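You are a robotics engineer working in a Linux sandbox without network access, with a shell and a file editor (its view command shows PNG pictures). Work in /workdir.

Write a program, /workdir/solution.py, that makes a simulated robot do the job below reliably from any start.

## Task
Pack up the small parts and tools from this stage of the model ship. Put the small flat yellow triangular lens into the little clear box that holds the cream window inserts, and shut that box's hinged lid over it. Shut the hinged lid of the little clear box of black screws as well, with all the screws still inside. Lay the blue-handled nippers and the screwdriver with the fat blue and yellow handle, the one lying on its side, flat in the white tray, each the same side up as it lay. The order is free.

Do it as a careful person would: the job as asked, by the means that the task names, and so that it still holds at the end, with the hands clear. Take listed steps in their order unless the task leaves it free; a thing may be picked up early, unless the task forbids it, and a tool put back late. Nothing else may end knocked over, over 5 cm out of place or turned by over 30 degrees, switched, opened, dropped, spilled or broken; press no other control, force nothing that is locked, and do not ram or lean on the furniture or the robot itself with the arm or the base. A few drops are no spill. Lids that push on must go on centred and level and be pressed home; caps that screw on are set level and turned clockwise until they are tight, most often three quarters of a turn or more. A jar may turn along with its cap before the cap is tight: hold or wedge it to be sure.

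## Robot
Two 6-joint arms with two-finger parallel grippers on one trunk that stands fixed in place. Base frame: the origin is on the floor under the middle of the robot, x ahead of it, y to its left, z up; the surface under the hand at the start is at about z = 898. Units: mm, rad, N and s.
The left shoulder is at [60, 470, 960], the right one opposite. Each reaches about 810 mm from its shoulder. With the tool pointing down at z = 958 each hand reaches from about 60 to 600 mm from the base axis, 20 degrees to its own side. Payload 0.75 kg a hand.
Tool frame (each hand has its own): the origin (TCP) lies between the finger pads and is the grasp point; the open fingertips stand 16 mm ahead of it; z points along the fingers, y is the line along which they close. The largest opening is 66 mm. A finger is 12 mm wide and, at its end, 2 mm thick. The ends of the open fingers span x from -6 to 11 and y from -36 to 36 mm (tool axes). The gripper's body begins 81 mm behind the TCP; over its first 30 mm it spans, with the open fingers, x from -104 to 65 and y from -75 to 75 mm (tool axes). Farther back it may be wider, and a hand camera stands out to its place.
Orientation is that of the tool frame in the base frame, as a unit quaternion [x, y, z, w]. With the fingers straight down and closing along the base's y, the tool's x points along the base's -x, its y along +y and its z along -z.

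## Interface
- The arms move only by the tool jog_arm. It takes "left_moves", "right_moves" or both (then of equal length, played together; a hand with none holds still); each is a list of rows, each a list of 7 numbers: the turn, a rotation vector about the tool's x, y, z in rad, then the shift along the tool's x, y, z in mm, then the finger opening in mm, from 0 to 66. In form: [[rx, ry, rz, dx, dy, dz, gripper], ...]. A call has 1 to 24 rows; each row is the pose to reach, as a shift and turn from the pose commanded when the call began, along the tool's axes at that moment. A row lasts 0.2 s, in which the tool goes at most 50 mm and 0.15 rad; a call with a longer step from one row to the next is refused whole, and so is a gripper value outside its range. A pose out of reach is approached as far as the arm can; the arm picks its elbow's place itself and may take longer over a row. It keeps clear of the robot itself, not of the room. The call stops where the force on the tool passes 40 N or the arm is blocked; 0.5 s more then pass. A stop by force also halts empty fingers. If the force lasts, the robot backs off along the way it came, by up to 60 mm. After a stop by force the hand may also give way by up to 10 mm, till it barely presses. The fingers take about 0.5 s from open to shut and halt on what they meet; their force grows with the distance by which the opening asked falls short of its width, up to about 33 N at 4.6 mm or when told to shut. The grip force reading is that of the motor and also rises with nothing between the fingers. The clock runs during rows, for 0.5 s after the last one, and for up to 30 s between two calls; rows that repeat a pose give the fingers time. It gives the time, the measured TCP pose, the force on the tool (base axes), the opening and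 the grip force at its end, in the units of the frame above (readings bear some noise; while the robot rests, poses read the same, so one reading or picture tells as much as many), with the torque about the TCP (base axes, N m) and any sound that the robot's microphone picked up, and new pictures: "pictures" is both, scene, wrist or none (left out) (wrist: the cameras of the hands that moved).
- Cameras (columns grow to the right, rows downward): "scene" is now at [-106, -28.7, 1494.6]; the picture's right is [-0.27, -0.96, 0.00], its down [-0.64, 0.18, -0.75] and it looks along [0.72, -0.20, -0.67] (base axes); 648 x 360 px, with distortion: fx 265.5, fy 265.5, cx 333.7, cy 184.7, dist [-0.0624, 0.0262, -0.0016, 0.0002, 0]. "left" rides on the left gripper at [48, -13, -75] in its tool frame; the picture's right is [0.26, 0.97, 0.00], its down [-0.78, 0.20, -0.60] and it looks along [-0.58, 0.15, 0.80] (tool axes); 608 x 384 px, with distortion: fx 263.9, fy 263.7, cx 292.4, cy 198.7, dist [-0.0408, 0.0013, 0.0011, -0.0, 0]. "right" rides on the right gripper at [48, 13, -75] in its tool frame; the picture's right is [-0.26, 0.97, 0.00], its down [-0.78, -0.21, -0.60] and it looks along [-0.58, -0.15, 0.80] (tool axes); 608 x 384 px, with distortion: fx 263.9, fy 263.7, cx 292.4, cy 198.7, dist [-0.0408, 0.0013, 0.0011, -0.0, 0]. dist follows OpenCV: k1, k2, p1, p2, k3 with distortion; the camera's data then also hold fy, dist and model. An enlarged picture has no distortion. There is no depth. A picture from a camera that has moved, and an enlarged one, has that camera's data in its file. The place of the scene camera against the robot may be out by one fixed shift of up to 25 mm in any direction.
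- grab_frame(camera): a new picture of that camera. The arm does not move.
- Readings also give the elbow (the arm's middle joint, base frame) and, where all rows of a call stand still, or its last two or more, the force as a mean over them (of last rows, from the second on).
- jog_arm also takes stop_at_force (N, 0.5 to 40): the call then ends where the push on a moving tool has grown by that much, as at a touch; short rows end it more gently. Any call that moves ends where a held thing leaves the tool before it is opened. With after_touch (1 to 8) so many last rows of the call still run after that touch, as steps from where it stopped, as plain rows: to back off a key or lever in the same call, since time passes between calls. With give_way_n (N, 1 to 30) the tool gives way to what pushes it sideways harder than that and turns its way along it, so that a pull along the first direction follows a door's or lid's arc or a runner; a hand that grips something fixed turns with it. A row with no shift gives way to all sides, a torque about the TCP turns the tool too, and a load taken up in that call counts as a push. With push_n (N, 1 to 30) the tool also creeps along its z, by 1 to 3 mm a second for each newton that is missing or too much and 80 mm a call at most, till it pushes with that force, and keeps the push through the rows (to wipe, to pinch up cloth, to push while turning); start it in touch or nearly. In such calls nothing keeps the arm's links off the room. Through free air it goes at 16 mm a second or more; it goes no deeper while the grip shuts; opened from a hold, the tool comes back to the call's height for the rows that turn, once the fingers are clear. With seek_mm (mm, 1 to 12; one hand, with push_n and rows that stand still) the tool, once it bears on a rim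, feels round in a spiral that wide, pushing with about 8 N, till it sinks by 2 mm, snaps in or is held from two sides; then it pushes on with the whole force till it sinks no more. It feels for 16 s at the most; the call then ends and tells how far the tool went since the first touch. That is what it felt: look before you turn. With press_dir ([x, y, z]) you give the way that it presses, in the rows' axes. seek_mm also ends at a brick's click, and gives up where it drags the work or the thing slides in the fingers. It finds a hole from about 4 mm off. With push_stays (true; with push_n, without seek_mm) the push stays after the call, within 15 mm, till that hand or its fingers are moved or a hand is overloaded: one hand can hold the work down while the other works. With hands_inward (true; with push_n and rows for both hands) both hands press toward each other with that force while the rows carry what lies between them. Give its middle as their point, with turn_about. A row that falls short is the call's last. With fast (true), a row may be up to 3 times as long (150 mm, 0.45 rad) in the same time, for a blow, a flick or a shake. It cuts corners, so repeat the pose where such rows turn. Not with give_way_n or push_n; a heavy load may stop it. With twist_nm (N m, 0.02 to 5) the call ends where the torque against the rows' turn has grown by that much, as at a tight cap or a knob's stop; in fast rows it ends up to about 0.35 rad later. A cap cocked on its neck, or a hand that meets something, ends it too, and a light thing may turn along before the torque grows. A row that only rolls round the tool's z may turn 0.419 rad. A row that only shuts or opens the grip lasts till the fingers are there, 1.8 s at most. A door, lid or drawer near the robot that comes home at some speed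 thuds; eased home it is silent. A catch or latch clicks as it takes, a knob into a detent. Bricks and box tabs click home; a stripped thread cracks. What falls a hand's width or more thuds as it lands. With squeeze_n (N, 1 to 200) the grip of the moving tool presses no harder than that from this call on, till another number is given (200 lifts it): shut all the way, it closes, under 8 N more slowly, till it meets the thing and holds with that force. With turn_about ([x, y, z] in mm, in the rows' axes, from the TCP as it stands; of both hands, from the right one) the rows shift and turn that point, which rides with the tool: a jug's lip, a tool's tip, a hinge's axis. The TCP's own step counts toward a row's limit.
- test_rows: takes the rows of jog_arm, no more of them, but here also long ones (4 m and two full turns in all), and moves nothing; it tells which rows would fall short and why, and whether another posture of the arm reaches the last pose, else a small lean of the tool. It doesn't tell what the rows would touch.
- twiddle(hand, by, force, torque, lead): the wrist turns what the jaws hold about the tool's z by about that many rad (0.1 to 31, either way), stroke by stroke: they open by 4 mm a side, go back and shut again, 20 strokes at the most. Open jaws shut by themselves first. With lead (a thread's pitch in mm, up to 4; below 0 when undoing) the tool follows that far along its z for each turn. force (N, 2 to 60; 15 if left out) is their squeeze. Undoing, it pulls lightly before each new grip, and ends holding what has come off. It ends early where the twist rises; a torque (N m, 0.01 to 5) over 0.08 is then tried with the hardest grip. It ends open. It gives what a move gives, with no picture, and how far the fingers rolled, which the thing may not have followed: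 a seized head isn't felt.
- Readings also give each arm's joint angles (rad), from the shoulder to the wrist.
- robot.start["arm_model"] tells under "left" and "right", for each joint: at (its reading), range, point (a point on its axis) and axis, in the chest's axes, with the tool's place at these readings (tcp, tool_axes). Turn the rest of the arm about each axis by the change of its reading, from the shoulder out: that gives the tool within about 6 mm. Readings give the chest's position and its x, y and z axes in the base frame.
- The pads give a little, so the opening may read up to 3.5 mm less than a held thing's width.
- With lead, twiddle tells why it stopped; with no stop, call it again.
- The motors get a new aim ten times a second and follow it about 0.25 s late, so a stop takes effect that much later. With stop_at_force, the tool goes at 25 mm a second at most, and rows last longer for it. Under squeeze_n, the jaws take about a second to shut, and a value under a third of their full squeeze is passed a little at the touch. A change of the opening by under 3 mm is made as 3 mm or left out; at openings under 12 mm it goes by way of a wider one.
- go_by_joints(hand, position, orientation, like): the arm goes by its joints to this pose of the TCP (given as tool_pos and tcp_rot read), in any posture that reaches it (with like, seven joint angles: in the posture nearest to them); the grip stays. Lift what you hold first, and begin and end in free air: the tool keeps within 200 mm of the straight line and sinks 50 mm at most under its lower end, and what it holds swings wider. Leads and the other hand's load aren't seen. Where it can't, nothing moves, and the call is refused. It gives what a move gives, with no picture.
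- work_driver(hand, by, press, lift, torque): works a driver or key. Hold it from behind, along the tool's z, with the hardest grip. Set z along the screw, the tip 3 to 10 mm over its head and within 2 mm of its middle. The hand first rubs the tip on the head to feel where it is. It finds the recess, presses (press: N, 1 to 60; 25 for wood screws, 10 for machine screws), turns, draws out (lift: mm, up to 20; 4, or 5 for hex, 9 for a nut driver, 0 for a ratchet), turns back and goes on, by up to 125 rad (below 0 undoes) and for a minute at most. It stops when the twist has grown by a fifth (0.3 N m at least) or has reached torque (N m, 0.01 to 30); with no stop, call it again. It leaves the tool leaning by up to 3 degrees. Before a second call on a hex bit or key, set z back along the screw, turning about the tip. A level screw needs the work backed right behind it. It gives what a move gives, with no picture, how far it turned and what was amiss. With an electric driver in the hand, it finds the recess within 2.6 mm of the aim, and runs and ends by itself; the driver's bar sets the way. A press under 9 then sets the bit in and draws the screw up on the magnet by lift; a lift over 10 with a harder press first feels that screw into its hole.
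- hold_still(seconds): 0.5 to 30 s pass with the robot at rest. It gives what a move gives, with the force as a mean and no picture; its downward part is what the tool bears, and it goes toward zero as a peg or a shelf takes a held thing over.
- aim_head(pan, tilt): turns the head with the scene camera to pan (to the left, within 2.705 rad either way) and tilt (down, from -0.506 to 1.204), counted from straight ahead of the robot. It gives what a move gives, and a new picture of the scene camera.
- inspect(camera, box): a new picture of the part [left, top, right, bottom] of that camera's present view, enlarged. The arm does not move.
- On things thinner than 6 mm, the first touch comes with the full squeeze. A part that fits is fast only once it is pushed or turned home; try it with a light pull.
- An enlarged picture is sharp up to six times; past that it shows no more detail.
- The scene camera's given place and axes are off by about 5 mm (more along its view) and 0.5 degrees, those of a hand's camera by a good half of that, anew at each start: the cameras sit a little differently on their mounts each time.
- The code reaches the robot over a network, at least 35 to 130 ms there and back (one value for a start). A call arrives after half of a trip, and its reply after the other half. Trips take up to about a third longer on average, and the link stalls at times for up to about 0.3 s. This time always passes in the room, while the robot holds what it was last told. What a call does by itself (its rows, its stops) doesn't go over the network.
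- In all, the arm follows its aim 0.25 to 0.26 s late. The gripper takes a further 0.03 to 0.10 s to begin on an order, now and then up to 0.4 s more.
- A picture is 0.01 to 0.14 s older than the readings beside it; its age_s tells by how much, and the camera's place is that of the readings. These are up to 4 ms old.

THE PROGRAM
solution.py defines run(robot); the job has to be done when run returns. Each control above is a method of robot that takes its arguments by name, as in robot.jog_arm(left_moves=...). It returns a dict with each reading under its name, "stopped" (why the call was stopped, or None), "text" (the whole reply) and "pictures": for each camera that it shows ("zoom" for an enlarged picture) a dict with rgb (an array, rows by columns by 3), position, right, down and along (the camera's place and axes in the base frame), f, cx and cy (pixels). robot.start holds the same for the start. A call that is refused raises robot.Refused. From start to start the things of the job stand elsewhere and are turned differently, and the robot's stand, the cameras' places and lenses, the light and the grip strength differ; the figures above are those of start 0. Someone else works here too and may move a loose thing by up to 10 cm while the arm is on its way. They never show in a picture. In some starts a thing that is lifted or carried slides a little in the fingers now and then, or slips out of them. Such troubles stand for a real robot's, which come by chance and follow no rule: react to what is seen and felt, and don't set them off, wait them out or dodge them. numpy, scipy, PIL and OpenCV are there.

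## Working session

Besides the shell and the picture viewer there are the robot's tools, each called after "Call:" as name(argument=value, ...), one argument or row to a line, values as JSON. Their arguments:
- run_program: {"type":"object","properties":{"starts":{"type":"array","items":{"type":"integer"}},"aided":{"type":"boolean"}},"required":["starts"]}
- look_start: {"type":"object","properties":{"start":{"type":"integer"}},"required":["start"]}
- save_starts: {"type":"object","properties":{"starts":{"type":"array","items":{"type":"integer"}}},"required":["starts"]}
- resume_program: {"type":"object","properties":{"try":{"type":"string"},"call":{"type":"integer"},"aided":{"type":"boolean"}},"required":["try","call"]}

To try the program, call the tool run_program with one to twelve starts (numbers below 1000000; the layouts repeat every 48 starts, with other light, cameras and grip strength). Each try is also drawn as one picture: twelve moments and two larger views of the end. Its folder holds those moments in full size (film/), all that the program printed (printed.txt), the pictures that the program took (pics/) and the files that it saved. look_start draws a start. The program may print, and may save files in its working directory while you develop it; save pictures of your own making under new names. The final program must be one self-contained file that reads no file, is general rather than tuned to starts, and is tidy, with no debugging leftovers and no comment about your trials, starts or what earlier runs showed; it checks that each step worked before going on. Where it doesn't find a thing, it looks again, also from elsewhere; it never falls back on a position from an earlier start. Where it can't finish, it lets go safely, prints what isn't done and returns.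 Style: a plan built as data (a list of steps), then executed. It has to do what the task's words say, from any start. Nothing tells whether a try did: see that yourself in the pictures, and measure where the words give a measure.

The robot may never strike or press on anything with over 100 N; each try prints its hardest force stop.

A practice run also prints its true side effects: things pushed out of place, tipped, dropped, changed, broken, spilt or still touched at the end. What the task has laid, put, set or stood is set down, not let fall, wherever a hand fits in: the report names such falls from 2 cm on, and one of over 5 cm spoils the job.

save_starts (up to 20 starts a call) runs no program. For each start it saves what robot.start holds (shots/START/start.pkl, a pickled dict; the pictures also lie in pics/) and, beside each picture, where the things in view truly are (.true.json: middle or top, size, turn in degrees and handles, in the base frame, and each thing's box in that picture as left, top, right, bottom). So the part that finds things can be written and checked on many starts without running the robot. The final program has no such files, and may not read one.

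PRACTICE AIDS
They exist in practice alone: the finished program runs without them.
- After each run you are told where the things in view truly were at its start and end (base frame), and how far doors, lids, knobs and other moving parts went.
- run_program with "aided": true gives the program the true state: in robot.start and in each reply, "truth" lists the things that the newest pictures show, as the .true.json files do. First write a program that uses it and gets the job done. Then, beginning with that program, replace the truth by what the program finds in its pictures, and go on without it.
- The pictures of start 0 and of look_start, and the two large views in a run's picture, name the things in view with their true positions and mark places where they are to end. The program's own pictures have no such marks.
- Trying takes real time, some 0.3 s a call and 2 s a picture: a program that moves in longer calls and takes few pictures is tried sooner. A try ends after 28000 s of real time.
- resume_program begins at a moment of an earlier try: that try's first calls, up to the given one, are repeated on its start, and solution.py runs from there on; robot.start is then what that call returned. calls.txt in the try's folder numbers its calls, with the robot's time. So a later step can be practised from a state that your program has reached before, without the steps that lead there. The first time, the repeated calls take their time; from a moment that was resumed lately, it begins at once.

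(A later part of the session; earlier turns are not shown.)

```bash
cd /workdir; cat > summ.py <<'E'
import json,sys,glob,pickle
for s in range(48):
    try: t=json.load(open(f'shots/{s}/pics/000_scene.true.json'))['things']
    except: continue
    d=pickle.load(open(f'shots/{s}/start.pkl','rb'))
    print('==',s,d['left_tool_pos'],d['right_tool_pos'],d['head pan, tilt'],d['chest position'])
    for x in t:
        n=x['name']
        if n in('window insert',) or 'top' in x: continue
        if 'pivot' in x: print('   ',n,x['centre'],'piv',x['pivot'],'ax',x['axis'],x['now'],x['shut_open'],x.get('handles'))
        else: print('   ',n,x['centre'],x['size'],x['yaw'],x['tilt'],x['foot_top_z'])
E
python3 summ.py | head -150
```

```text
== 0 [275.6, 92.2, 1098.6] [267.1, -112.0, 1099.2] [-0.276, 0.73] [-0.1, -0.0, 960.0]
    yellow lens [396.0, 116.0, 898.0] [22.0, 17.0, 2.0] 36.0 0 [897.0, 899.0]
    window box [477.0, 83.0, 905.0] [54.0, 55.0, 15.0] 158.0 0 [897.0, 912.0]
    window box lid [463.0, 47.0, 939.0] piv [467.0, 57.0, 912.0] ax [0.93, -0.37, 0.0] 105.0 [0.0, 150.0] [[460.0, 41.0, 965.0]]
    screw box lid [477.0, -110.0, 938.0] piv [466.0, -110.0, 913.0] ax [0.0, 1.0, 0.0] 105.0 [0.0, 178.0] [[482.0, -110.0, 962.0]]
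    sprue nippers [560.0, -130.0, 902.0] [132.0, 56.0, 10.0] -90.0 2 [896.0, 909.0]
    cross-head screwdriver [371.0, -170.0, 910.0] [24.0, 24.0, 125.0] -17.0 90 [897.0, 922.0]
    screw box [440.0, -110.0, 905.0] [50.0, 51.0, 16.0] -90.0 0 [897.0, 913.0]
    nipper handle [515.0, -139.0, 901.0] piv [540.0, -88.0, 901.0] ax [-0.03, 0.01, 1.0] -0.0 [0.0, 16.0] None
    parts tray [480.0, -260.0, 907.0] [160.0, 120.0, 20.0] 0.0 0 [897.0, 917.0]
    strip of black tape [599.0, -261.0, 900.0] [156.0, 22.0, 0.0] -90.0 0 [900.0, 901.0]
== 1 [287.2, 43.6, 1097.2] [303.6, -181.6, 1099.5] [-0.185, 0.812] [-0.1, 0.0, 960.0]
    yellow lens [381.0, 66.0, 898.0] [22.0, 17.0, 2.0] 81.0 0 [897.0, 899.0]
    window box [364.0, -34.0, 905.0] [54.0, 55.0, 15.0] -90.0 0 [897.0, 912.0]
    window box lid [402.0, -34.0, 939.0] piv [392.0, -34.0, 912.0] ax [0.0, 1.0, 0.0] 105.0 [0.0, 150.0] [[409.0, -34.0, 965.0]]
    screw box lid [427.0, -110.0, 938.0] piv [416.0, -110.0, 913.0] ax [0.0, 1.0, 0.0] 105.0 [0.0, 178.0] [[432.0, -110.0, 962.0]]
    sprue nippers [478.0, -36.0, 901.0] [132.0, 56.0, 10.0] -111.0 0 [896.0, 906.0]
    cross-head screwdriver [321.0, -170.0, 910.0] [24.0, 24.0, 125.0] -17.0 90 [897.0, 922.0]
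    small screw [373.0, -126.0, 903.0] [7.0, 4.0, 4.0] 139.0 13 [900.0, 906.0]
    small screw [382.0, -126.0, 903.0] [7.0, 4.0, 4.0] -31.0 13 [900.0, 906.0]
    small screw [374.0, -118.0, 903.0] [7.0, 4.0, 4.0] -78.0 13 [900.0, 906.0]
    small screw [381.0, -118.0, 903.0] [7.0, 4.0, 4.0] 148.0 13 [900.0, 906.0]
    small screw [373.0, -110.0, 903.0] [7.0, 4.0, 4.0] 164.0 13 [900.0, 906.0]
== 2 [315.4, 161.4, 1099.0] [280.8, -71.3, 1098.1] [0.18, 0.74] [0.1, 0.0, 960.1]
    yellow lens [316.0, 84.0, 898.0] [22.0, 17.0, 2.0] 163.0 0 [897.0, 899.0]
    window box [420.0, 208.0, 905.0] [54.0, 55.0, 15.0] 41.0 0 [897.0, 912.0]
    window box lid [395.0, 237.0, 939.0] piv [402.0, 229.0, 912.0] ax [-0.75, -0.66, 0.0] 105.0 [0.0, 150.0] [[390.0, 242.0, 965.0]]
    screw box lid [427.0, -10.0, 938.0] piv [416.0, -10.0, 913.0] ax [0.0, 1.0, 0.0] 105.0 [0.0, 178.0] [[432.0, -10.0, 962.0]]
    sprue nippers [510.0, -30.0, 902.0] [132.0, 56.0, 10.0] -90.0 2 [896.0, 909.0]
    cross-head screwdriver [321.0, -70.0, 910.0] [24.0, 24.0, 125.0] -17.0 90 [897.0, 922.0]
    small screw [373.0, -26.0, 903.0] [7.0, 4.0, 4.0] 139.0 13 [900.0, 906.0]
    small screw [374.0, -19.0, 903.0] [7.0, 4.0, 4.0] -78.0 13 [900.0, 906.0]
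    small screw [382.0, -26.0, 903.0] [7.0, 4.0, 4.0] -31.0 13 [900.0, 906.0]
    small screw [373.0, -10.0, 903.0] [7.0, 4.0, 4.0] 164.0 13 [900.0, 906.0]
== 3 [284.2, 60.3, 1097.4] [301.8, -184.1, 1099.3] [0.105, 0.714] [-0.0, 0.1, 959.9]
    yellow lens [475.0, -8.0, 898.0] [22.0, 17.0, 2.0] 131.0 0 [897.0, 899.0]
    window box [372.0, 25.0, 905.0] [54.0, 55.0, 15.0] -137.0 0 [897.0, 912.0]
    window box lid [398.0, -3.0, 939.0] piv [391.0, 4.0, 912.0] ax [0.73, 0.69, 0.0] 105.0 [0.0, 150.0] [[403.0, -8.0, 965.0]]
    screw box lid [477.0, -60.0, 938.0] piv [466.0, -60.0, 913.0] ax [0.0, 1.0, 0.0] 105.0 [0.0, 178.0] [[482.0, -60.0, 962.0]]
    sprue nippers [560.0, -80.0, 902.0] [132.0, 56.0, 10.0] -90.0 2 [896.0, 909.0]
    cross-head screwdriver [371.0, -120.0, 910.0] [24.0, 24.0, 125.0] -17.0 90 [897.0, 922.0]
== 4 [327.4, 261.3, 1099.7] [285.4, -52.3, 1097.6] [0.187, 0.82] [-0.0, 0.1, 960.1]
    yellow lens [356.0, 53.0, 898.0] [22.0, 17.0, 2.0] -56.0 0 [897.0, 899.0]
    window box [381.0, 213.0, 905.0] [54.0, 55.0, 15.0] -75.0 0 [897.0, 912.0]
    window box lid [418.0, 223.0, 939.0] piv [408.0, 220.0, 912.0] ax [-0.26, 0.97, 0.0] 105.0 [0.0, 150.0] [[425.0, 225.0, 965.0]]
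    screw box lid [427.0, -10.0, 938.0] piv [416.0, -10.0, 913.0] ax [0.0, 1.0, 0.0] 105.0 [0.0, 178.0] [[432.0, -10.0, 962.0]]
    sprue nippers [479.0, 98.0, 901.0] [132.0, 56.0, 10.0] 70.0 3 [894.0, 909.0]
    cross-head screwdriver [321.0, -70.0, 910.0] [24.0, 24.0, 125.0] -17.0 90 [897.0, 922.0]
    small screw [373.0, -26.0, 903.0] [7.0, 4.0, 4.0] 139.0 13 [900.0, 906.0]
    small screw [374.0, -18.0, 903.0] [7.0, 4.0, 4.0] -78.0 13 [900.0, 906.0]
== 5 [337.0, 248.9, 1099.1] [281.6, -68.7, 1098.3] [0.197, 0.853] [-0.0, 0.1, 959.9]
    yellow lens [317.0, 225.0, 898.0] [22.0, 17.0, 2.0] 2.0 0 [897.0, 899.0]
    window box [408.0, 174.0, 905.0] [54.0, 55.0, 15.0] 26.0 0 [897.0, 912.0]
    window box lid [391.0, 209.0, 939.0] piv [396.0, 199.0, 912.0] ax [-0.9, -0.44, 0.0] 105.0 [0.0, 150.0] [[388.0, 215.0, 965.0]]
    screw box lid [426.0, -10.0, 938.0] piv [416.0, -10.0, 913.0] ax [0.01, 1.0, 0.0] 105.0 [0.0, 178.0] [[432.0, -10.0, 962.0]]
    sprue nippers [497.0, -5.0, 901.0] [132.0, 56.0, 10.0] -110.0 0 [896.0, 906.0]
    cross-head screwdriver [321.0, -70.0, 910.0] [24.0, 24.0, 125.0] -17.0 90 [897.0, 922.0]
    small screw [373.0, -26.0, 903.0] [7.0, 4.0, 4.0] 138.0 13 [900.0, 906.0]
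    small screw [374.0, -18.0, 903.0] [7.0, 4.0, 4.0] -79.0 13 [900.0, 906.0]
    small screw [382.0, -26.0, 903.0] [7.0, 4.0, 4.0] -31.0 13 [900.0, 906.0]
    small screw [373.0, -10.0, 903.0] [7.0, 4.0, 4.0] 164.0 13 [900.0, 906.0]
== 6 [331.3, 255.2, 1099.8] [284.6, -56.4, 1097.6] [0.33, 0.801] [0.1, -0.1, 960.0]
    yellow lens [434.0, 180.0, 898.0] [22.0, 17.0, 2.0] -161.0 0 [897.0, 899.0]
    window box [329.0, 242.0, 905.0] [54.0, 55.0, 15.0] 99.0 0 [897.0, 912.0]
    window box lid [291.0, 236.0, 939.0] piv [301.0, 238.0, 912.0] ax [0.15, -0.99, 0.0] 105.0 [0.0, 150.0] [[284.0, 235.0, 965.0]]
    screw box lid [427.0, -10.0, 938.0] piv [416.0, -10.0, 913.0] ax [0.0, 1.0, 0.0] 105.0 [0.0, 178.0] [[432.0, -10.0, 962.0]]
    sprue nippers [510.0, -30.0, 902.0] [132.0, 56.0, 10.0] -90.0 2 [896.0, 909.0]
    cross-head screwdriver [321.0, -70.0, 910.0] [24.0, 24.0, 125.0] -17.0 90 [897.0, 922.0]
== 7 [267.0, 114.2, 1099.3] [308.1, -174.6, 1098.8] [0.106, 0.838] [0.2, -0.1, 959.9]
    window box [452.0, 150.0, 905.0] [54.0, 55.0, 15.0] -42.0 0 [897.0, 912.0]
    window box lid [478.0, 179.0, 939.0] piv [471.0, 171.0, 912.0] ax [-0.74, 0.67, 0.0] 105.0 [0.0, 150.0] [[482.0, 184.0, 965.0]]
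    screw box lid [477.0, -110.0, 938.0] piv [466.0, -110.0, 913.0] ax [0.0, 1.0, 0.0] 105.0 [0.0, 178.0] [[482.0, -110.0, 962.0]]
    sprue nippers [560.0, -130.0, 902.0] [132.0, 56.0, 10.0] -90.0 2 [896.0, 909.0]
    cross-head screwdriver [371.0, -170.0, 910.0] [24.0, 24.0, 125.0] -17.0 90 [897.0, 922.0]
    screw box [440.0, -110.0, 905.0] [50.0, 51.0, 16.0] -90.0 0 [897.0, 913.0]
    parts tray [480.0, -260.0, 907.0] [160.0, 120.0, 20.0] 0.0 0 [897.0, 917.0]
    nipper handle [515.0, -139.0, 901.0] piv [540.0, -88.0, 901.0] ax [-0.03, 0.01, 1.0] -0.0 [0.0, 16.0] None
== 8 [299.9, 189.4, 1124.2] [282.7, -64.7, 1097.6] [0.262, 0.689] [-0.1, 0.0, 960.0]
    yellow lens [406.0, 73.0, 898.0] [22.0, 17.0, 2.0] 10.0 0 [897.0, 899.0]
    window box [506.0, 202.0, 905.0] [54.0, 55.0, 15.0] -32.0 0 [897.0, 912.0]
    window box lid [526.0, 235.0, 939.0] piv [521.0, 226.0, 912.0] ax [-0.85, 0.53, 0.0] 105.0 [0.0, 150.0] [[530.0, 241.0, 965.0]]
    screw box lid [477.0, -60.0, 938.0] piv [466.0, -60.0, 913.0] ax [0.0, 1.0, 0.0] 105.0 [0.0, 178.0] [[482.0, -60.0, 962.0]]
    sprue nippers [465.0, 74.0, 901.0] [132.0, 56.0, 10.0] 77.0 0 [896.0, 906.0]
    cross-head screwdriver [371.0, -120.0, 910.0] [24.0, 24.0, 125.0] -17.0 90 [897.0, 922.0]
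    small screw [424.0, -68.0, 903.0] [7.0, 4.0, 4.0] -78.0 13 [900.0, 906.0]
    small screw [432.0, -76.0, 903.0] [7.0, 4.0, 4.0] -31.0 13 [900.0, 906.0]
    small screw [432.0, -60.0, 903.0] [7.0, 4.0, 4.0] 130.0 13 [900.0, 906.0]
    small screw [431.0, -68.0, 903.0] [7.0, 4.0, 4.0] 148.0 13 [900.0, 906.0]
    small screw [440.0, -60.0, 903.0] [7.0, 4.0, 4.0] -125.0 13 [900.0, 906.0]
    small screw [440.0, -68.0, 903.0] [7.0, 4.0, 4.0] 152.0 13 [900.0, 906.0]
    screw box [440.0, -60.0, 905.0] [50.0, 51.0, 16.0] -90.0 0 [897.0, 913.0]
    small screw [439.0, -52.0, 903.0] [7.0, 4.0, 4.0] -179.0 13 [900.0, 906.0]
    small screw [456.0, -77.0, 903.0] [7.0, 4.0, 4.0] -84.0 13 [900.0, 906.0]
== 9 [265.8, 116.4, 1099.1] [261.5, -126.7, 1132.6] [0.185, 0.904] [-0.1, -0.0, 960.0]
    yellow lens [293.0, 61.0, 898.0] [22.0, 17.0, 2.0] 10.0 0 [897.0, 899.0]
    window box [397.0, 78.0, 905.0] [54.0, 55.0, 15.0] -23.0 0 [897.0, 912.0]
    window box lid [412.0, 113.0, 939.0] piv [408.0, 104.0, 912.0] ax [-0.92, 0.4, 0.0] 105.0 [0.0, 150.0] [[415.0, 120.0, 965.0]]
    screw box lid [427.0, -10.0, 938.0] piv [416.0, -10.0, 913.0] ax [0.0, 1.0, 0.0] 105.0 [0.0, 178.0] [[432.0, -10.0, 962.0]]
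    sprue nippers [510.0, -30.0, 902.0] [132.0, 56.0, 10.0] -90.0 2 [896.0, 909.0]
    cross-head screwdriver [321.0, -70.0, 910.0] [24.0, 24.0, 125.0] -17.0 90 [897.0, 922.0]
== 10 [272.6, 99.2, 1098.5] [263.7, -120.8, 1098.9] [0.12, 0.756] [0.0, 0.0, 960.0]
    yellow lens [361.0, 32.0, 898.0] [22.0, 17.0, 2.0] 148.0 0 [897.0, 899.0]
    window box [478.0, 84.0, 905.0] [54.0, 55.0, 15.0] 23.0 0 [897.0, 912.0]
    window box lid [463.0, 120.0, 939.0] piv [467.0, 110.0, 912.0] ax [-0.92, -0.39, 0.0] 105.0 [0.0, 150.0] [[460.0, 126.0, 965.0]]
    screw box lid [477.0, -60.0, 938.0] piv [466.0, -60.0, 913.0] ax [0.0, 1.0, 0.0] 105.0 [0.0, 178.0] [[482.0, -60.0, 962.0]]
    sprue nippers [560.0, -80.0, 902.0] [132.0, 56.0, 10.0] -90.0 2 [896.0, 909.0]
    cross-head screwdriver [371.0, -120.0, 910.0] [24.0, 24.0, 125.0] -17.0 90 [897.0, 922.0]
    screw box [440.0, -60.0, 905.0] [50.0, 51.0, 16.0] -90.0 0 [897.0, 913.0]
== 11 [274.4, 95.0, 1097.9] [340.8, -243.3, 1099.5] [-0.087, 0.859] [-0.0, -0.1, 959.7]
    yellow lens [303.0, 162.0, 898.0] [22.0, 17.0, 2.0] 23.0 0 [897.0, 899.0]
    window box [442.0, -14.0, 905.0] [54.0, 55.0, 15.0] 28.0 0 [897.0, 913.0]
    window box lid [424.0, 20.0, 939.0] piv [429.0, 11.0, 912.0] ax [-0.88, -0.47, 0.0] 105.0 [0.0, 150.0] [[421.0, 26.0, 965.0]]
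    screw box lid [477.0, -110.0, 938.0] piv [466.0, -110.0, 913.0] ax [0.0, 1.0, 0.0] 105.0 [0.0, 178.0] [[482.0, -110.0, 962.0]]
    sprue nippers [532.0, 27.0, 901.0] [132.0, 56.0, 10.0] 82.0 3 [894.0, 909.0]
    cross-head screwdriver [371.0, -170.0, 910.0] [24.0, 24.0, 125.0] -17.0 90 [897.0, 922.0]
    parts tray [480.0, -260.0, 907.0] [160.0, 120.0, 20.0] 0.0 0 [897.0, 917.0]
    screw box [440.0, -110.0, 905.0] [50.0, 51.0, 16.0] -90.0 0 [897.0, 913.0]
== 12 [258.3, 132.9, 1137.6] [312.4, -166.9, 1136.1] [-0.086, 0.862] [0.1, 0.2, 960.0]
    yellow lens [375.0, 178.0, 898.0] [22.0, 17.0, 2.0] 78.0 0 [897.0, 899.0]
    window box [265.0, 97.0, 905.0] [54.0, 55.0, 15.0] -150.0 0 [897.0, 912.0]
    window box lid [285.0, 64.0, 939.0] piv [279.0, 73.0, 912.0] ax [0.86, 0.51, 0.0] 105.0 [0.0, 150.0] [[288.0, 58.0, 965.0]]
    screw box lid [427.0, -60.0, 938.0] piv [416.0, -60.0, 913.0] ax [0.0, 1.0, 0.0] 105.0 [0.0, 178.0] [[432.0, -60.0, 962.0]]
    sprue nippers [510.0, -80.0, 902.0] [132.0, 56.0, 10.0] -90.0 2 [896.0, 909.0]
    cross-head screwdriver [321.0, -120.0, 910.0] [24.0, 24.0, 125.0] -17.0 90 [897.0, 922.0]
== 13 [302.8, 184.7, 1140.4] [280.3, -75.3, 1098.1] [0.267, 1.035] [0.1, 0.0, 959.9]
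    yellow lens [263.0, 87.0, 898.0] [22.0, 17.0, 2.0] 57.0 0 [897.0, 899.0]
    window box [363.0, 226.0, 905.0] [54.0, 55.0, 15.0] 142.0 0 [897.0, 912.0]
    window box lid [339.0, 196.0, 939.0] piv [346.0, 204.0, 912.0] ax [0.78, -0.62, 0.0] 105.0 [0.0, 150.0] [[335.0, 190.0, 965.0]]
    screw box lid [427.0, -10.0, 938.0] piv [416.0, -10.0, 913.0] ax [0.0, 1.0, 0.0] 105.0 [0.0, 178.0] [[432.0, -10.0, 962.0]]
    sprue nippers [510.0, -30.0, 902.0] [132.0, 56.0, 10.0] -90.0 2 [896.0, 909.0]
    cross-head screwdriver [321.0, -70.0, 910.0] [24.0, 24.0, 125.0] -17.0 90 [897.0, 922.0]
    small screw [373.0, -26.0, 903.0] [7.0, 4.0, 4.0] 139.0 13 [900.0, 906.0]
    small screw [374.0, -18.0, 903.0] [7.0, 4.0, 4.0] -78.0 13 [900.0, 906.0]
    small screw [382.0, -26.0, 903.0] [7.0, 4.0, 4.0] -31.0 13 [900.0, 906.0]
    small screw [381.0, -18.0, 903.0] [7.0, 4.0, 4.0] 148.0 13 [900.0, 906.0]
    small screw [390.0, -26.0, 903.0] [7.0, 4.0, 4.0] -60.0 13 [900.0, 906.0]
    small screw [382.0, -10.0, 903.0] [7.0, 4.0, 4.0] 130.0 13 [900.0, 906.0]
    small screw [381.0, -2.0, 903.0] [7.0, 4.0, 4.0] 143.0 13 [900.0, 906.0]
    screw box [390.0, -10.0, 905.0] [50.0, 51.0, 16.0] -90.0 0 [897.0, 913.0]
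== 14 [282.3, 68.6, 1098.0] [301.4, -185.7, 1099.0] [-0.421, 1.044] [-0.0, -0.2, 960.0]
    yellow lens [258.0, 75.0, 898.0] [22.0, 17.0, 2.0] 76.0 0 [897.0, 899.0]
    window box [446.0, 39.0, 905.0] [54.0, 55.0, 15.0] -98.0 0 [897.0, 912.0]
    window box lid [484.0, 34.0, 939.0] piv [474.0, 35.0, 912.0] ax [0.13, 0.99, 0.0] 105.0 [0.0, 150.0] [[491.0, 33.0, 965.0]]
    screw box lid [427.0, -110.0, 938.0] piv [416.0, -110.0, 913.0] ax [0.0, 1.0, 0.0] 105.0 [0.0, 178.0] [[432.0, -110.0, 962.0]]
    sprue nippers [478.0, -37.0, 902.0] [132.0, 56.0, 10.0] 2.0 2 [895.0, 909.0]
    cross-head screwdriver [321.0, -170.0, 910.0] [24.0, 24.0, 125.0] -17.0 90 [897.0, 922.0]
    screw box [390.0, -110.0, 905.0] [50.0, 51.0, 16.0] -90.0 0 [897.0, 913.0]
    parts tray [430.0, -260.0, 907.0] [160.0, 120.0, 20.0] 0.0 0 [897.0, 917.0]
== 15 [312.1, 169.0, 1098.7] [281.0, -70.0, 1097.9] [0.094, 0.941] [0.1, -0.0, 959.9]
    yellow lens [232.0, 155.0, 898.0] [22.0, 17.0, 2.0] -40.0 0 [897.0, 899.0]Traceback (most recent call last):
  File "/workdir/summ.py", line 11, in <module>
    else: print('   ',n,x['centre'],x['size'],x['yaw'],x['tilt'],x['foot_top_z'])
                                    ~^^^^^^^^
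KeyError: 'size'
```

```bash
cd /workdir; mkdir -p v; cat > mont.py <<'E'
import sys,cv2,numpy as np
def mont(files,out,cols=2,scale=1.0,labels=True):
    ims=[]
    for f in files:
        im=cv2.imread(f) if isinstance(f,str) else f
        if scale!=1: im=cv2.resize(im,None,fx=scale,fy=scale,interpolation=cv2.INTER_CUBIC if scale>1 else cv2.INTER_AREA)
        if labels and isinstance(f,str): cv2.putText(im,f[-34:],(3,12),0,0.42,(0,255,0),1)
        ims.append(im)
    h=max(i.shape[0] for i in ims); w=max(i.shape[1] for i in ims)
    rows=(len(ims)+cols-1)//cols
    M=np.zeros((rows*h,cols*w,3),np.uint8)
    for k,im in enumerate(ims):
        M[k//cols*h:k//cols*h+im.shape[0],k%cols*w:k%cols*w+im.shape[1]]=im
    cv2.imwrite(out,M)
if __name__=='__main__':
    mont(sys.argv[4:],sys.argv[1],int(sys.argv[2]),float(sys.argv[3]))
E
python3 mont.py v/a.png 3 1 shots/{0,1,2,3}/pics/000_{scene,left,right}.png
```

```text
(no output)
```

View /workdir/v/a.png

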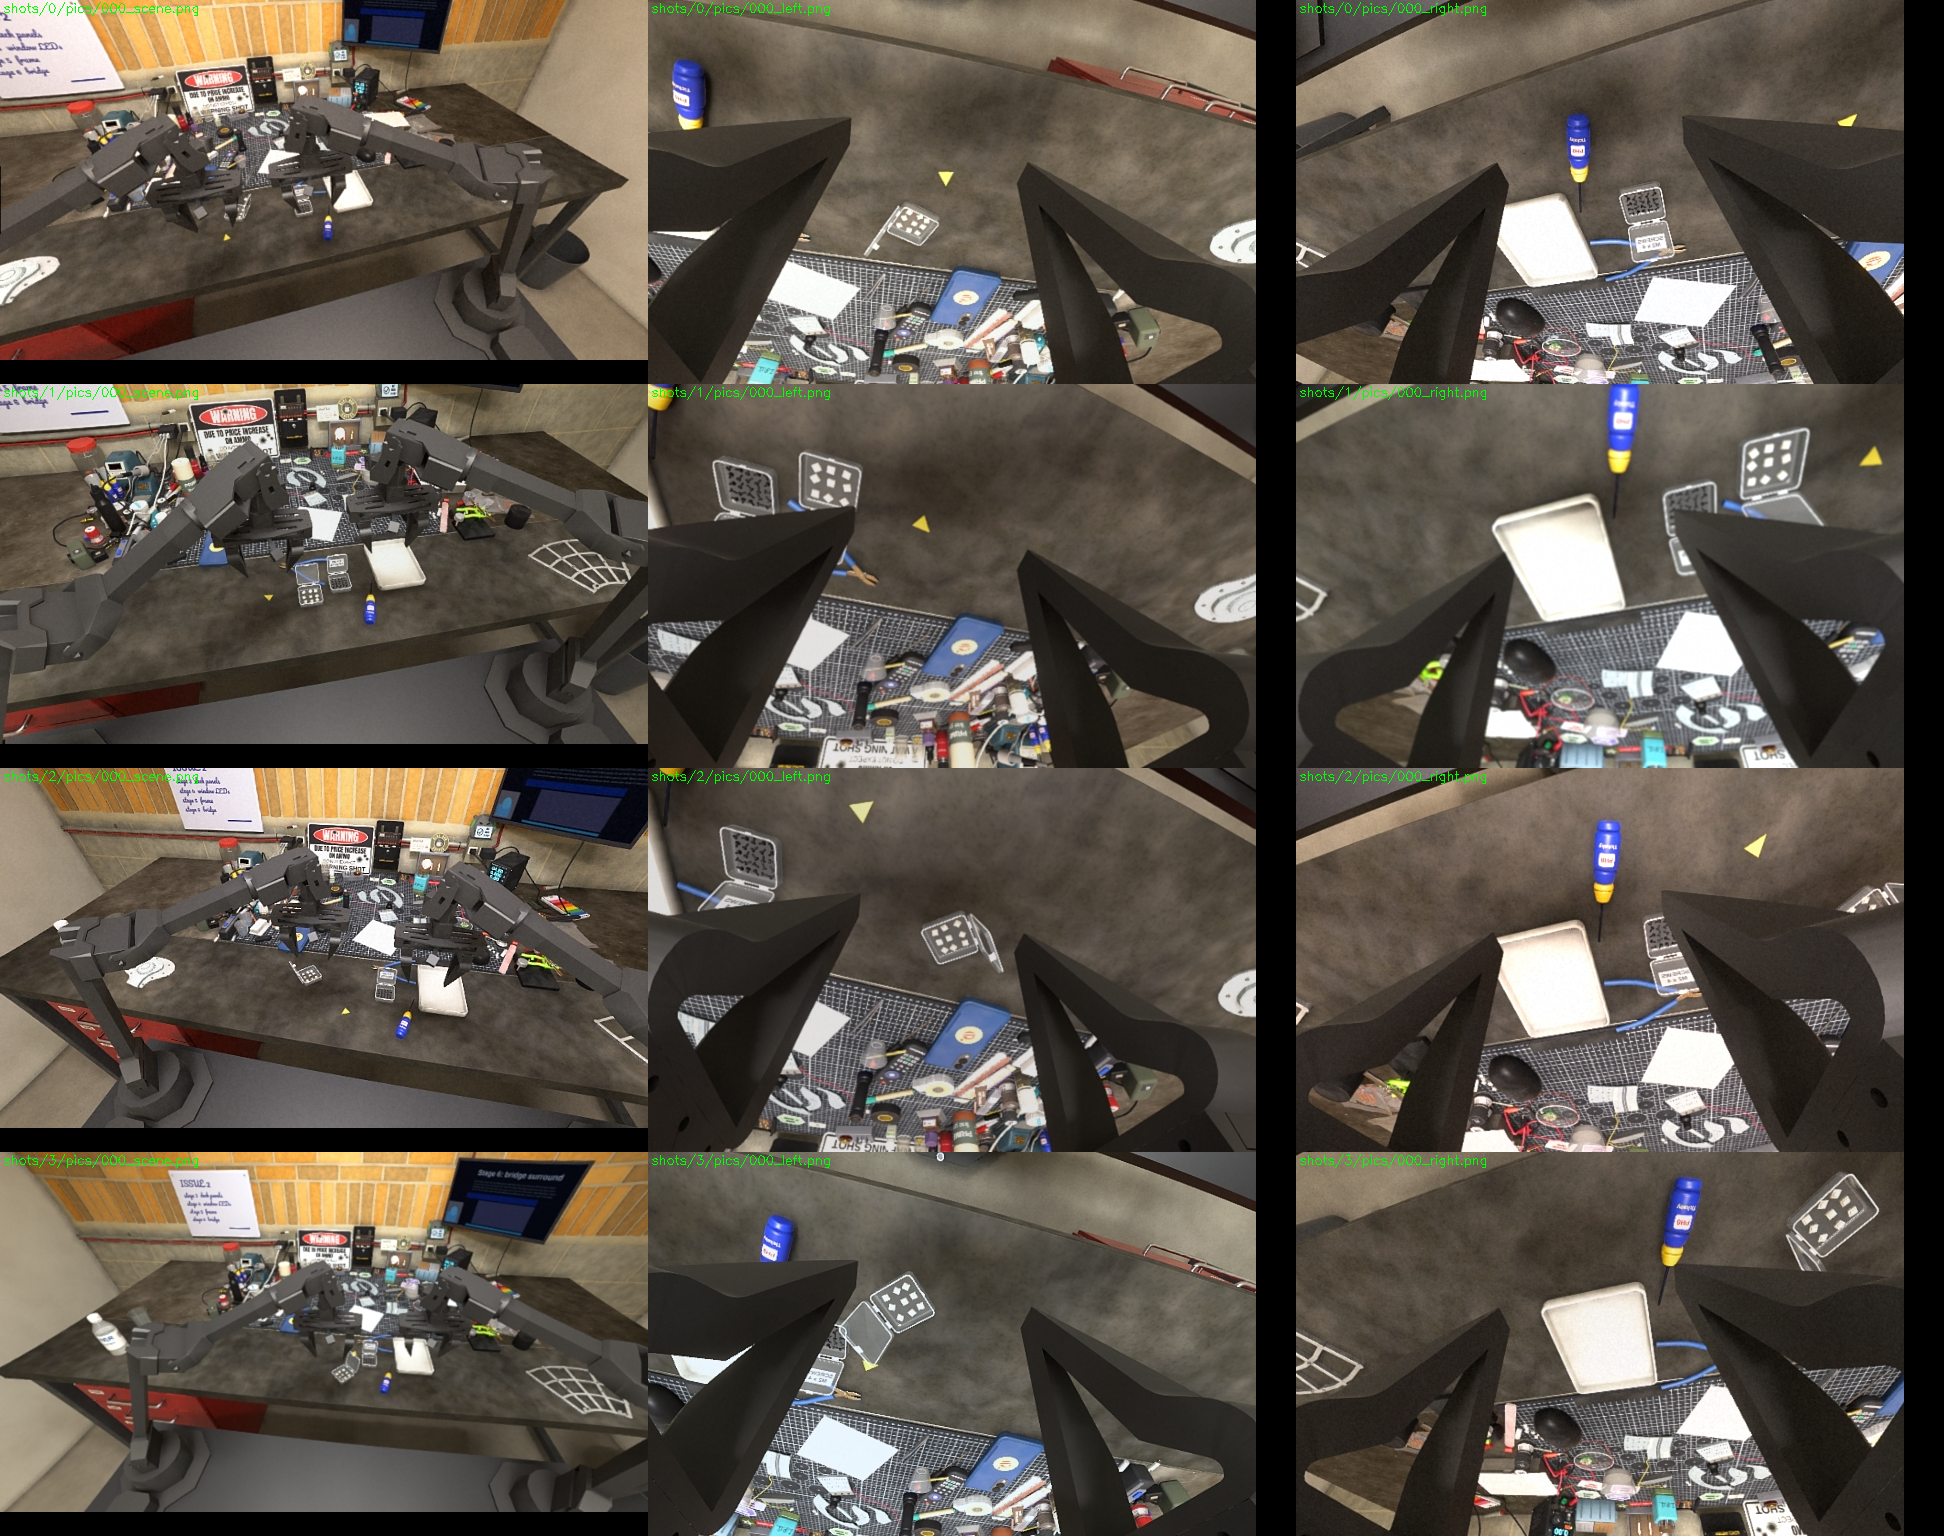

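```bash
cd /workdir; cat > summ.py <<'E'
import json,sys,glob,pickle
names=set()
for s in range(48):
    T={}
    try:
        for c in('scene','left','right'):
            for x in json.load(open(f'shots/{s}/pics/000_{c}.true.json'))['things']:
                if 'top' in x: continue
                T[x['name']]=x; names.add(x['name'])
    except FileNotFoundError: continue
    d=pickle.load(open(f'shots/{s}/start.pkl','rb'))
    def f(n):
        x=T.get(n)
        return '%4d %4d %4d'%(x['centre'][0],x['centre'][1],x['yaw']) if x and 'yaw' in x else '      -       '
    print('%2d'%s,'L',f('yellow lens'),'| W',f('window box'),'| N',f('sprue nippers'),'| S',f('screw box'),'| D',f('cross-head screwdriver'),'| T',f('parts tray'),'| f',d['pictures']['scene']['f'],d['pictures']['left']['f'],d['pictures']['right']['f'],d['pictures']['left']['rgb'].shape[:2],d['pictures']['scene']['rgb'].shape[:2])
print(names)
E
python3 summ.py; python3 -c "
import json
for x in json.load(open('/workdir/shots/15/pics/000_scene.true.json'))['things']:
    if 'size' not in x: print(x)
"
```

```text
 0 L  396  116   36 | W  477   83  158 | N  560 -130  -90 | S  440 -110  -90 | D  371 -170  -17 | T  480 -260    0 | f 265.5 263.9 263.9 (384, 608) (360, 648)
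 1 L  381   66   81 | W  364  -34  -90 | N  478  -36 -111 | S       -        | D  321 -170  -17 | T       -        | f 310.4 263.9 263.9 (384, 608) (360, 648)
 2 L  316   84  163 | W  420  208   41 | N  510  -30  -90 | S       -        | D  321  -70  -17 | T       -        | f 276.6 263.9 263.9 (384, 608) (360, 648)
 3 L  475   -8  131 | W  372   25 -137 | N  560  -80  -90 | S       -        | D  371 -120  -17 | T       -        | f 236.2 263.9 263.9 (384, 608) (360, 648)
 4 L  356   53  -56 | W  381  213  -75 | N  479   98   70 | S       -        | D  321  -70  -17 | T       -        | f 317.7 263.9 263.9 (384, 608) (360, 648)
 5 L  317  225    2 | W  408  174   26 | N  497   -5 -110 | S       -        | D  321  -70  -17 | T       -        | f 228.0 263.9 263.9 (384, 608) (360, 648)
 6 L  434  180 -161 | W  329  242   99 | N  510  -30  -90 | S       -        | D  321  -70  -17 | T       -        | f 229.7 263.9 263.9 (384, 608) (360, 648)
 7 L       -        | W  452  150  -42 | N  560 -130  -90 | S  440 -110  -90 | D  371 -170  -17 | T  480 -260    0 | f 249.7 263.9 263.9 (384, 608) (360, 648)
 8 L  406   73   10 | W  506  202  -32 | N  465   74   77 | S  440  -60  -90 | D  371 -120  -17 | T       -        | f 267.6 263.9 263.9 (384, 608) (360, 648)
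 9 L  293   61   10 | W  397   78  -23 | N  510  -30  -90 | S       -        | D  321  -70  -17 | T       -        | f 316.1 263.9 263.9 (384, 608) (360, 648)
10 L  361   32  148 | W  478   84   23 | N  560  -80  -90 | S  440  -60  -90 | D  371 -120  -17 | T       -        | f 277.6 263.9 263.9 (384, 608) (360, 648)
11 L  303  162   23 | W  442  -14   28 | N  532   27   82 | S  440 -110  -90 | D  371 -170  -17 | T  480 -260    0 | f 317.2 263.9 263.9 (384, 608) (360, 648)
12 L  375  178   78 | W  265   97 -150 | N  510  -80  -90 | S       -        | D  321 -120  -17 | T       -        | f 319.7 263.9 263.9 (384, 608) (360, 648)
13 L  263   87   57 | W  363  226  142 | N  510  -30  -90 | S  390  -10  -90 | D  321  -70  -17 | T       -        | f 229.9 263.9 263.9 (384, 608) (360, 648)
14 L  258   75   76 | W  446   39  -98 | N  478  -37    2 | S  390 -110  -90 | D  321 -170  -17 | T  430 -260    0 | f 288.1 263.9 263.9 (384, 608) (360, 648)
15 L  232  155  -40 | W  428  136    0 | N  482   -9  -94 | S  390  -10  -90 | D  321  -70  -17 | T       -        | f 267.2 263.9 263.9 (384, 608) (360, 648)
16 L  256  111  174 | W  318  122  -88 | N  510  -30  -90 | S       -        | D  321  -70  -17 | T       -        | f 291.2 263.9 263.9 (384, 608) (360, 648)
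17 L  453   48  141 | W  343  117   18 | N  497  -94  -98 | S       -        | D  321 -170  -17 | T       -        | f 254.0 263.9 263.9 (384, 608) (360, 648)
18 L  429  130   -4 | W  419   33  -55 | N  518  -59   88 | S       -        | D  371 -120  -17 | T       -        | f 310.9 263.9 263.9 (384, 608) (360, 648)
19 L  340   66  -59 | W  450  103   36 | N  480  -79  110 | S  390 -110  -90 | D  321 -170  -17 | T  430 -260    0 | f 277.4 263.9 263.9 (384, 608) (360, 648)
20 L  515  177   48 | W  377  145  -79 | N  537   48  -75 | S       -        | D  371  -20  -17 | T       -        | f 320.8 263.9 263.9 (384, 608) (360, 648)
21 L  305  107  -95 | W  370  153 -116 | N  544   38   91 | S       -        | D  371  -70  -17 | T       -        | f 315.6 263.9 263.9 (384, 608) (360, 648)
22 L  494   10  -98 | W  372  153  -68 | N  560  -80  -90 | S  440  -60  -90 | D  371 -120  -17 | T       -        | f 276.4 263.9 263.9 (384, 608) (360, 648)
23 L  271  200   76 | W  353  189 -123 | N  510  -30  -90 | S       -        | D  321  -70  -17 | T       -        | f 236.1 263.9 263.9 (384, 608) (360, 648)
24 L  333  -18   34 | W  445  193 -179 | N  544  -59  -68 | S  440  -60  -90 | D  371 -120  -17 | T       -        | f 283.8 263.9 263.9 (384, 608) (360, 648)
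25 L       -        | W  460   45   19 | N  610 -130  -90 | S  490 -110  -90 | D  421 -170  -17 | T  530 -260    0 | f 243.4 263.9 263.9 (384, 608) (360, 648)
26 L  394  255   42 | W  334  219  163 | N  510  -30  -90 | S       -        | D  321  -70  -17 | T       -        | f 247.4 263.9 263.9 (384, 608) (360, 648)
27 L  310   67  160 | W  381  182  151 | N  549  -63   91 | S       -        | D  371 -120  -17 | T       -        | f 305.5 263.9 263.9 (384, 608) (360, 648)
28 L  398  251  -95 | W  350  136  112 | N  494    6  115 | S  390  -10  -90 | D  321  -70  -17 | T       -        | f 304.3 263.9 263.9 (384, 608) (360, 648)
29 L  244  115   55 | W  487   39 -116 | N  499  -91  107 | S  390 -110  -90 | D  321 -170  -17 | T  430 -260    0 | f 232.4 263.9 263.9 (384, 608) (360, 648)
30 L  307   42   27 | W  499  115  -59 | N  502   -6   91 | S  440 -110  -90 | D  371 -170  -17 | T  480 -260    0 | f 272.3 263.9 263.9 (384, 608) (360, 648)
31 L  319   53   84 | W  311  -74  143 | N  486  -99   60 | S       -        | D  321 -170  -17 | T  430 -260    0 | f 248.7 263.9 263.9 (384, 608) (360, 648)
32 L  371  -19   55 | W  478  154   38 | N  560  -80  -90 | S  440  -60  -90 | D  371 -120  -17 | T  480 -210    0 | f 258.0 263.9 263.9 (384, 608) (360, 648)
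33 L  341    4 -126 | W  381  115    4 | N  457   93   90 | S       -        | D  371 -120  -17 | T       -        | f 236.8 263.9 263.9 (384, 608) (360, 648)
34 L  324   50 -137 | W  339  176    6 | N  494    6   84 | S       -        | D  321  -70  -17 | T       -        | f 230.3 263.9 263.9 (384, 608) (360, 648)
35 L  249   35  -87 | W  433   84 -170 | N  480  -75  -87 | S  390 -110  -90 | D  321 -170  -17 | T       -        | f 299.8 263.9 263.9 (384, 608) (360, 648)
{'paint drawer', 'small camera', 'tweezers', 'rinsing glass', 'parts tray', 'nipper handle', 'tweezers leg', 'phone', 'strip of black tape', 'sprue nippers', 'screw box', 'water bottle', 'small screw', 'yellow lens', 'bridge deck', 'water bottle cap', 'window insert', 'cross-head screwdriver', 'screw box lid', 'window box lid', 'window box'}
{'name': 'window box lid', 'centre': [428.0, 174.0, 939.0], 'handles': [[428.0, 181.0, 965.0]], 'moves': 'turns', 'axis': [-1.0, 0.01, 0.0], 'pivot': [428.0, 164.0, 912.0], 'now': 105.0, 'shut_open': [0.0, 150.0], 'box': [296, 125, 307, 151]}
{'name': 'screw box lid', 'centre': [427.0, -10.0, 938.0], 'handles': [[432.0, -10.0, 962.0]], 'moves': 'turns', 'axis': [0.0, 1.0, 0.0], 'pivot': [416.0, -10.0, 913.0], 'now': 105.0, 'shut_open': [0.0, 178.0], 'box': [358, 134, 376, 151]}
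```

Call:
look_start(
  start=1,
)

```text
time_s: 0.0
left_tool_pos: [287.2, 43.6, 1097.2]
left_tcp_rot: [0.0, 1.0, 0.007, -0.003]
left_force: [0.9, -2.4, 1.4]
left_wrist_torque: [0.07, 0.02, -0.03]
left_gripper_width: 66.0
left_grip_force: 0.0
left_joint angles: [1.08, 0.555, 0.0, 0.628, 0.0, 1.974, 1.08]
left_elbow: [158.0, 286.0, 1183.9]
right_tool_pos: [303.6, -181.6, 1099.5]
right_tcp_rot: [-0.001, 1.0, -0.003, -0.003]
right_force: [1.3, -0.3, 1.1]
right_wrist_torque: [-0.04, 0.02, -0.03]
right_gripper_width: 66.0
right_grip_force: 0.0
right_joint angles: [0.867, 0.079, 0.0, 1.344, 0.003, 1.73, 0.866]
right_elbow: [113.1, -406.9, 1254.1]
chest position: [-0.1, 0.0, 960.0]
chest axes: [[1.0, 0.0, 0.0], [0.0, 1.0, 0.0], [0.0, 0.0, 1.0]]
head pan, tilt: [-0.185, 0.812]
pictures: runs/003_start1/pics/000_scene.png, runs/003_start1/pics/000_right.png, runs/003_start1/pics/000_left.png
```

```bash
cd /workdir; mkdir -p exp; cat > exp/base.py <<'E'
import numpy as np, cv2, pickle, time
from scipy.spatial.transform import Rotation as Rot
LOG=[]
def pose_of(r,h):
    return np.array(r[h+'_tool_pos'],float), Rot.from_quat(r[h+'_tcp_rot']).as_matrix()
def down(yaw=0.0,tilt=0.0,tdir=0.0):
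    R=Rot.from_euler('z',yaw).as_matrix()@np.diag([-1.,1,-1])
    ax=np.array([np.sin(tdir),-np.cos(tdir),0])
    return Rot.from_rotvec(ax*tilt).as_matrix()@R
class B:
    def __init__(s,robot):
        s.robot=robot; s.r=robot.start; s.grip={'left':66,'right':66}; LOG.append(('start',{},dict(robot.start)))
    def call(s,name,**k):
        r=getattr(s.robot,name)(**k)
        LOG.append((name,k,r))
        if 'left_tool_pos' in r or 'right_tool_pos' in r: s.r={**s.r,**r}
        return r
    def move(s,h,p,R,grip=None,step=40,ast=0.14,hold=0,**k):
        if grip is not None: s.grip[h]=grip
        p0,R0=pose_of(s.r,h)
        d=R0.T@(np.array(p,float)-p0); w=Rot.from_matrix(R0.T@R).as_rotvec()
        n=int(max(1,np.ceil(np.linalg.norm(d)/step),np.ceil(np.linalg.norm(w)/ast)))
        rows=[[*map(float,w*(i/n)),*map(float,d*(i/n)),s.grip[h]] for i in range(1,n+1)]
        rows+=[rows[-1]]*hold
        assert len(rows)<=24,len(rows)
        r=s.call('jog_arm',**{h+'_moves':rows},**k)
        p1,R1=pose_of(s.r,h)
        print(h,'to',np.round(p,1),'err',np.round(p1-p,1),np.round(np.degrees(Rot.from_matrix(R1@R.T).as_rotvec()),1),'F',s.r[h+'_force'],r['stopped'])
        return r
    def save(s,name='log.pkl'):
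        pickle.dump(LOG,open(name,'wb'))
E
cat > exp/e1.py <<'E'
def run(robot):
    b=B(robot)
    try:
        r=b.move('left',[250,330,1100],down(),pictures='none'); print(r['text']); print(r.keys())
        b.move('right',[200,-400,1100],down())
        r=b.call('aim_head',pan=-0.1,tilt=0.85); print(r['text'])
        for box in ([200,120,308,180],[290,120,398,180],[380,120,488,180],[200,170,308,230],[290,170,398,230],[380,170,488,230],[170,90,494,270]):
            r=b.call('inspect',camera='scene',box=box)
        print(r['text']); print({k:v for k,v in r['pictures']['zoom'].items() if k!='rgb'}, r['pictures']['zoom']['rgb'].shape)
        b.move('right',[380,-130,1050],down(),pictures='wrist')
        b.move('right',[400,-110,1000],down(),pictures='wrist')
        r=b.call('inspect',camera='right',box=[200,100,400,260])
        b.move('right',[400,-110,1000],down(),grip=0,pictures='wrist',hold=3)
        b.move('right',[200,-400,1100],down(),grip=66)
        b.move('left',[400,100,1050],down(),pictures='wrist')
        b.move('left',[440,100,1000],down(),pictures='wrist')
        r=b.call('inspect',camera='left',box=[200,100,400,260])
        b.move('left',[396,116,950],down(),grip=30,pictures='wrist')
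        r=b.call('inspect',camera='left',box=[200,100,400,260])
        print(r['text'])
    finally:
        b.save()
E
cat exp/base.py exp/e1.py > solution.py
```

```text
(no output)
```

Call:
run_program(
  starts=[0],
  aided=true,
)

```text
start 0: the program ran to its end; ended at 18 s after 20 calls; force stops 0; side effects: none; picture: runs/004_start0/film.png
truly, at the start (base frame, mm): yellow lens middle [396.0, 116.0, 898.0], turned 36.0 degrees; window box middle [477.0, 83.0, 905.0], turned 158.0 degrees; window box lid middle [463.0, 47.0, 939.0], turned to 105.0 degrees (shut 0.0, open 150.0); screw box lid middle [477.0, -110.0, 938.0], turned to 105.0 degrees (shut 0.0, open 178.0); sprue nippers middle [560.0, -130.0, 902.0], turned -90.0 degrees; parts tray top [480.0, -260.0, 900.0], turned 0.0 degrees; cross-head screwdriver middle [371.0, -170.0, 910.0], turned -17.0 degrees; screw box middle [440.0, -110.0, 905.0], turned -90.0 degrees; window insert middle [458.0, 75.0, 903.0], turned -28.0 degrees; window insert middle [470.0, 70.0, 903.0], turned -63.0 degrees; window insert middle [477.0, 85.0, 903.0], turned -113.0 degrees; window insert middle [481.0, 97.0, 903.0], turned -27.0 degrees; window insert middle [485.0, 64.0, 903.0], turned -69.0 degrees; nipper handle middle [515.0, -139.0, 901.0], turned to -0.0 degrees (shut 0.0, open 16.0); parts tray middle [480.0, -260.0, 907.0], turned 0.0 degrees; strip of black tape middle [599.0, -261.0, 900.0], turned -90.0 degrees
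truly, at the end (base frame, mm): yellow lens middle [396.0, 116.0, 898.0], turned 36.0 degrees; window box middle [477.0, 83.0, 905.0], turned 158.0 degrees; window box lid middle [463.0, 47.0, 939.0], turned to 105.0 degrees (shut 0.0, open 150.0); screw box lid middle [477.0, -110.0, 938.0], turned to 105.0 degrees (shut 0.0, open 178.0); sprue nippers middle [560.0, -130.0, 902.0], turned -90.0 degrees; parts tray top [480.0, -260.0, 900.0], turned 0.0 degrees; cross-head screwdriver middle [371.0, -170.0, 910.0], turned -17.0 degrees; window insert middle [463.0, 90.0, 903.0], turned -74.0 degrees; window insert middle [468.0, 100.0, 903.0], turned -78.0 degrees; window insert middle [477.0, 85.0, 903.0], turned -113.0 degrees; window insert middle [481.0, 97.0, 903.0], turned -27.0 degrees; window insert middle [495.0, 91.0, 903.0], turned -34.0 degrees; window insert middle [492.0, 79.0, 903.0], turned -98.0 degrees; screw box middle [440.0, -110.0, 905.0], turned -90.0 degrees; tweezers middle [646.0, 30.0, 905.0], turned -21.0 degrees; phone middle [645.0, 193.0, 906.0], turned -96.0 degrees
truly, parts that move: window box lid turns from 0 (shut) to 150 (open) degrees: 105 at the start, 105 to 105 on the way, 105 at the end; screw box lid turns from 0 (shut) to 178 (open) degrees: 105 at the start, 105 to 105 on the way, 105 at the end; nipper handle turns from 0 (shut) to 16 (open) degrees: -0 at the start, -0 to -0 on the way, -0 at the end
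003, 1.775, 1.045]
right_elbow: [121.1, -365.0, 1241.2]
left joints allow a turn about the tool's z of: [3.665, -2.443]
chest position: [-0.1, -0.0, 960.0]
chest axes: [[1.0, 0.0, 0.0], [0.0, 1.0, 0.0], [0.0, 0.0, 1.0]]
head pan, tilt: [-0.276, 0.73]
dict_keys(['stopped', 'text', 'time_s', 'left_tool_pos', 'left_tcp_rot', 'left_force', 'left_wrist_torque', 'left_gripper_width', 'left_grip_force', 'left_joint angles', 'left_elbow', 'right_tool_pos', 'right_tcp_rot', 'right_force', 'right_wrist_torque', 'right_gripper_width', 'right_grip_force', 'right_joint angles', 'right_elbow', "left joints allow a turn about the tool's z of", 'chest position', 'chest axes', 'head pan, tilt', 'truth', 'pictures'])
right to [ 200 -400 1100] err [4.5 1.5 0.1] [0.3 0.  0.2] F [7.5, 4.6, 6.6] None
time_s: 5.3
left_tool_pos: [253.6, 329.6, 1096.7]
left_tcp_rot: [-0.002, 1.0, -0.001, -0.003]
left_force: [6.3, -6.3, 1.7]
left_wrist_torque: [-0.12, -0.31, 0.01]
left_gripper_width: 66.0
left_grip_force: 0.0
left_joint angles: [0.625, -0.386, 0.0, 1.836, 0.005, 1.695, 0.627]
left_elbow: [12.9, 504.1, 1260.1]
right_tool_pos: [203.7, -399.8, 1099.5]
right_tcp_rot: [0.0, 1.0, 0.003, -0.001]
right_force: [9.2, 5.6, 6.8]
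right_wrist_torque: [0.07, -0.34, -0.04]
right_gripper_width: 66.0
right_grip_force: 0.0
right_joint angles: [0.445, -0.648, 0.0, 2.004, 0.007, 1.784, 0.447]
right_elbow: [-59.7, -526.9, 1234.9]
chest position: [-0.1, -0.0, 960.0]
chest axes: [[1.0, 0.0, 0.0], [0.0, 1.0, 0.0], [0.0, 0.0, 1.0]]
head pan, tilt: [-0.099, 0.852]
1.95 times; it has an f, cx and cy of its own
{'position': array([-110.6,   -9.6, 1482.3]), 'right': array([-0.0984, -0.9951,  0.    ]), 'down': array([-0.7485,  0.074 , -0.6589]), 'along': array([ 0.6557, -0.0649, -0.7522]), 'f': 516.6, 'cx': 327.6, 'cy': 188.4, 'age_s': 0.046} (359, 648, 3)
right to [ 380 -130 1050] err [-5.  -4.6  1.3] [0.3 0.1 0.1] F [-12.9, -15.1, -9.1] None
right to [ 400 -110 1000] err [-0.4  0.4  1.9] [-0.3  0.2  0.1] F [-14.4, -14.3, -6.3] None
right to [ 400 -110 1000] err [2.1 2.5 0.5] [ 0.  -0.3 -0.3] F [-1.6, -0.9, 3.3] None
right to [ 200 -400 1100] err [ 4.4  2.4 -3.1] [0.5 0.2 0.1] F [7.6, 4.7, 6.7] None
left to [ 400  100 1050] err [-4.1  3.   8.4] [-0.5 -0.3 -0.1] F [-15.3, 17.0, -10.9] None
left to [ 440  100 1000] err [-3.8 -4.8 -0.2] [ 0.3  0.2 -0.2] F [-17.7, 18.1, -6.4] None
left to [396 116 950] err [  4.    1.3 -19. ] [ 1.5  1.1 -0.1] F [16.6, -16.1, -0.1] None
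2.37 times; it has an f, cx and cy of its own
```

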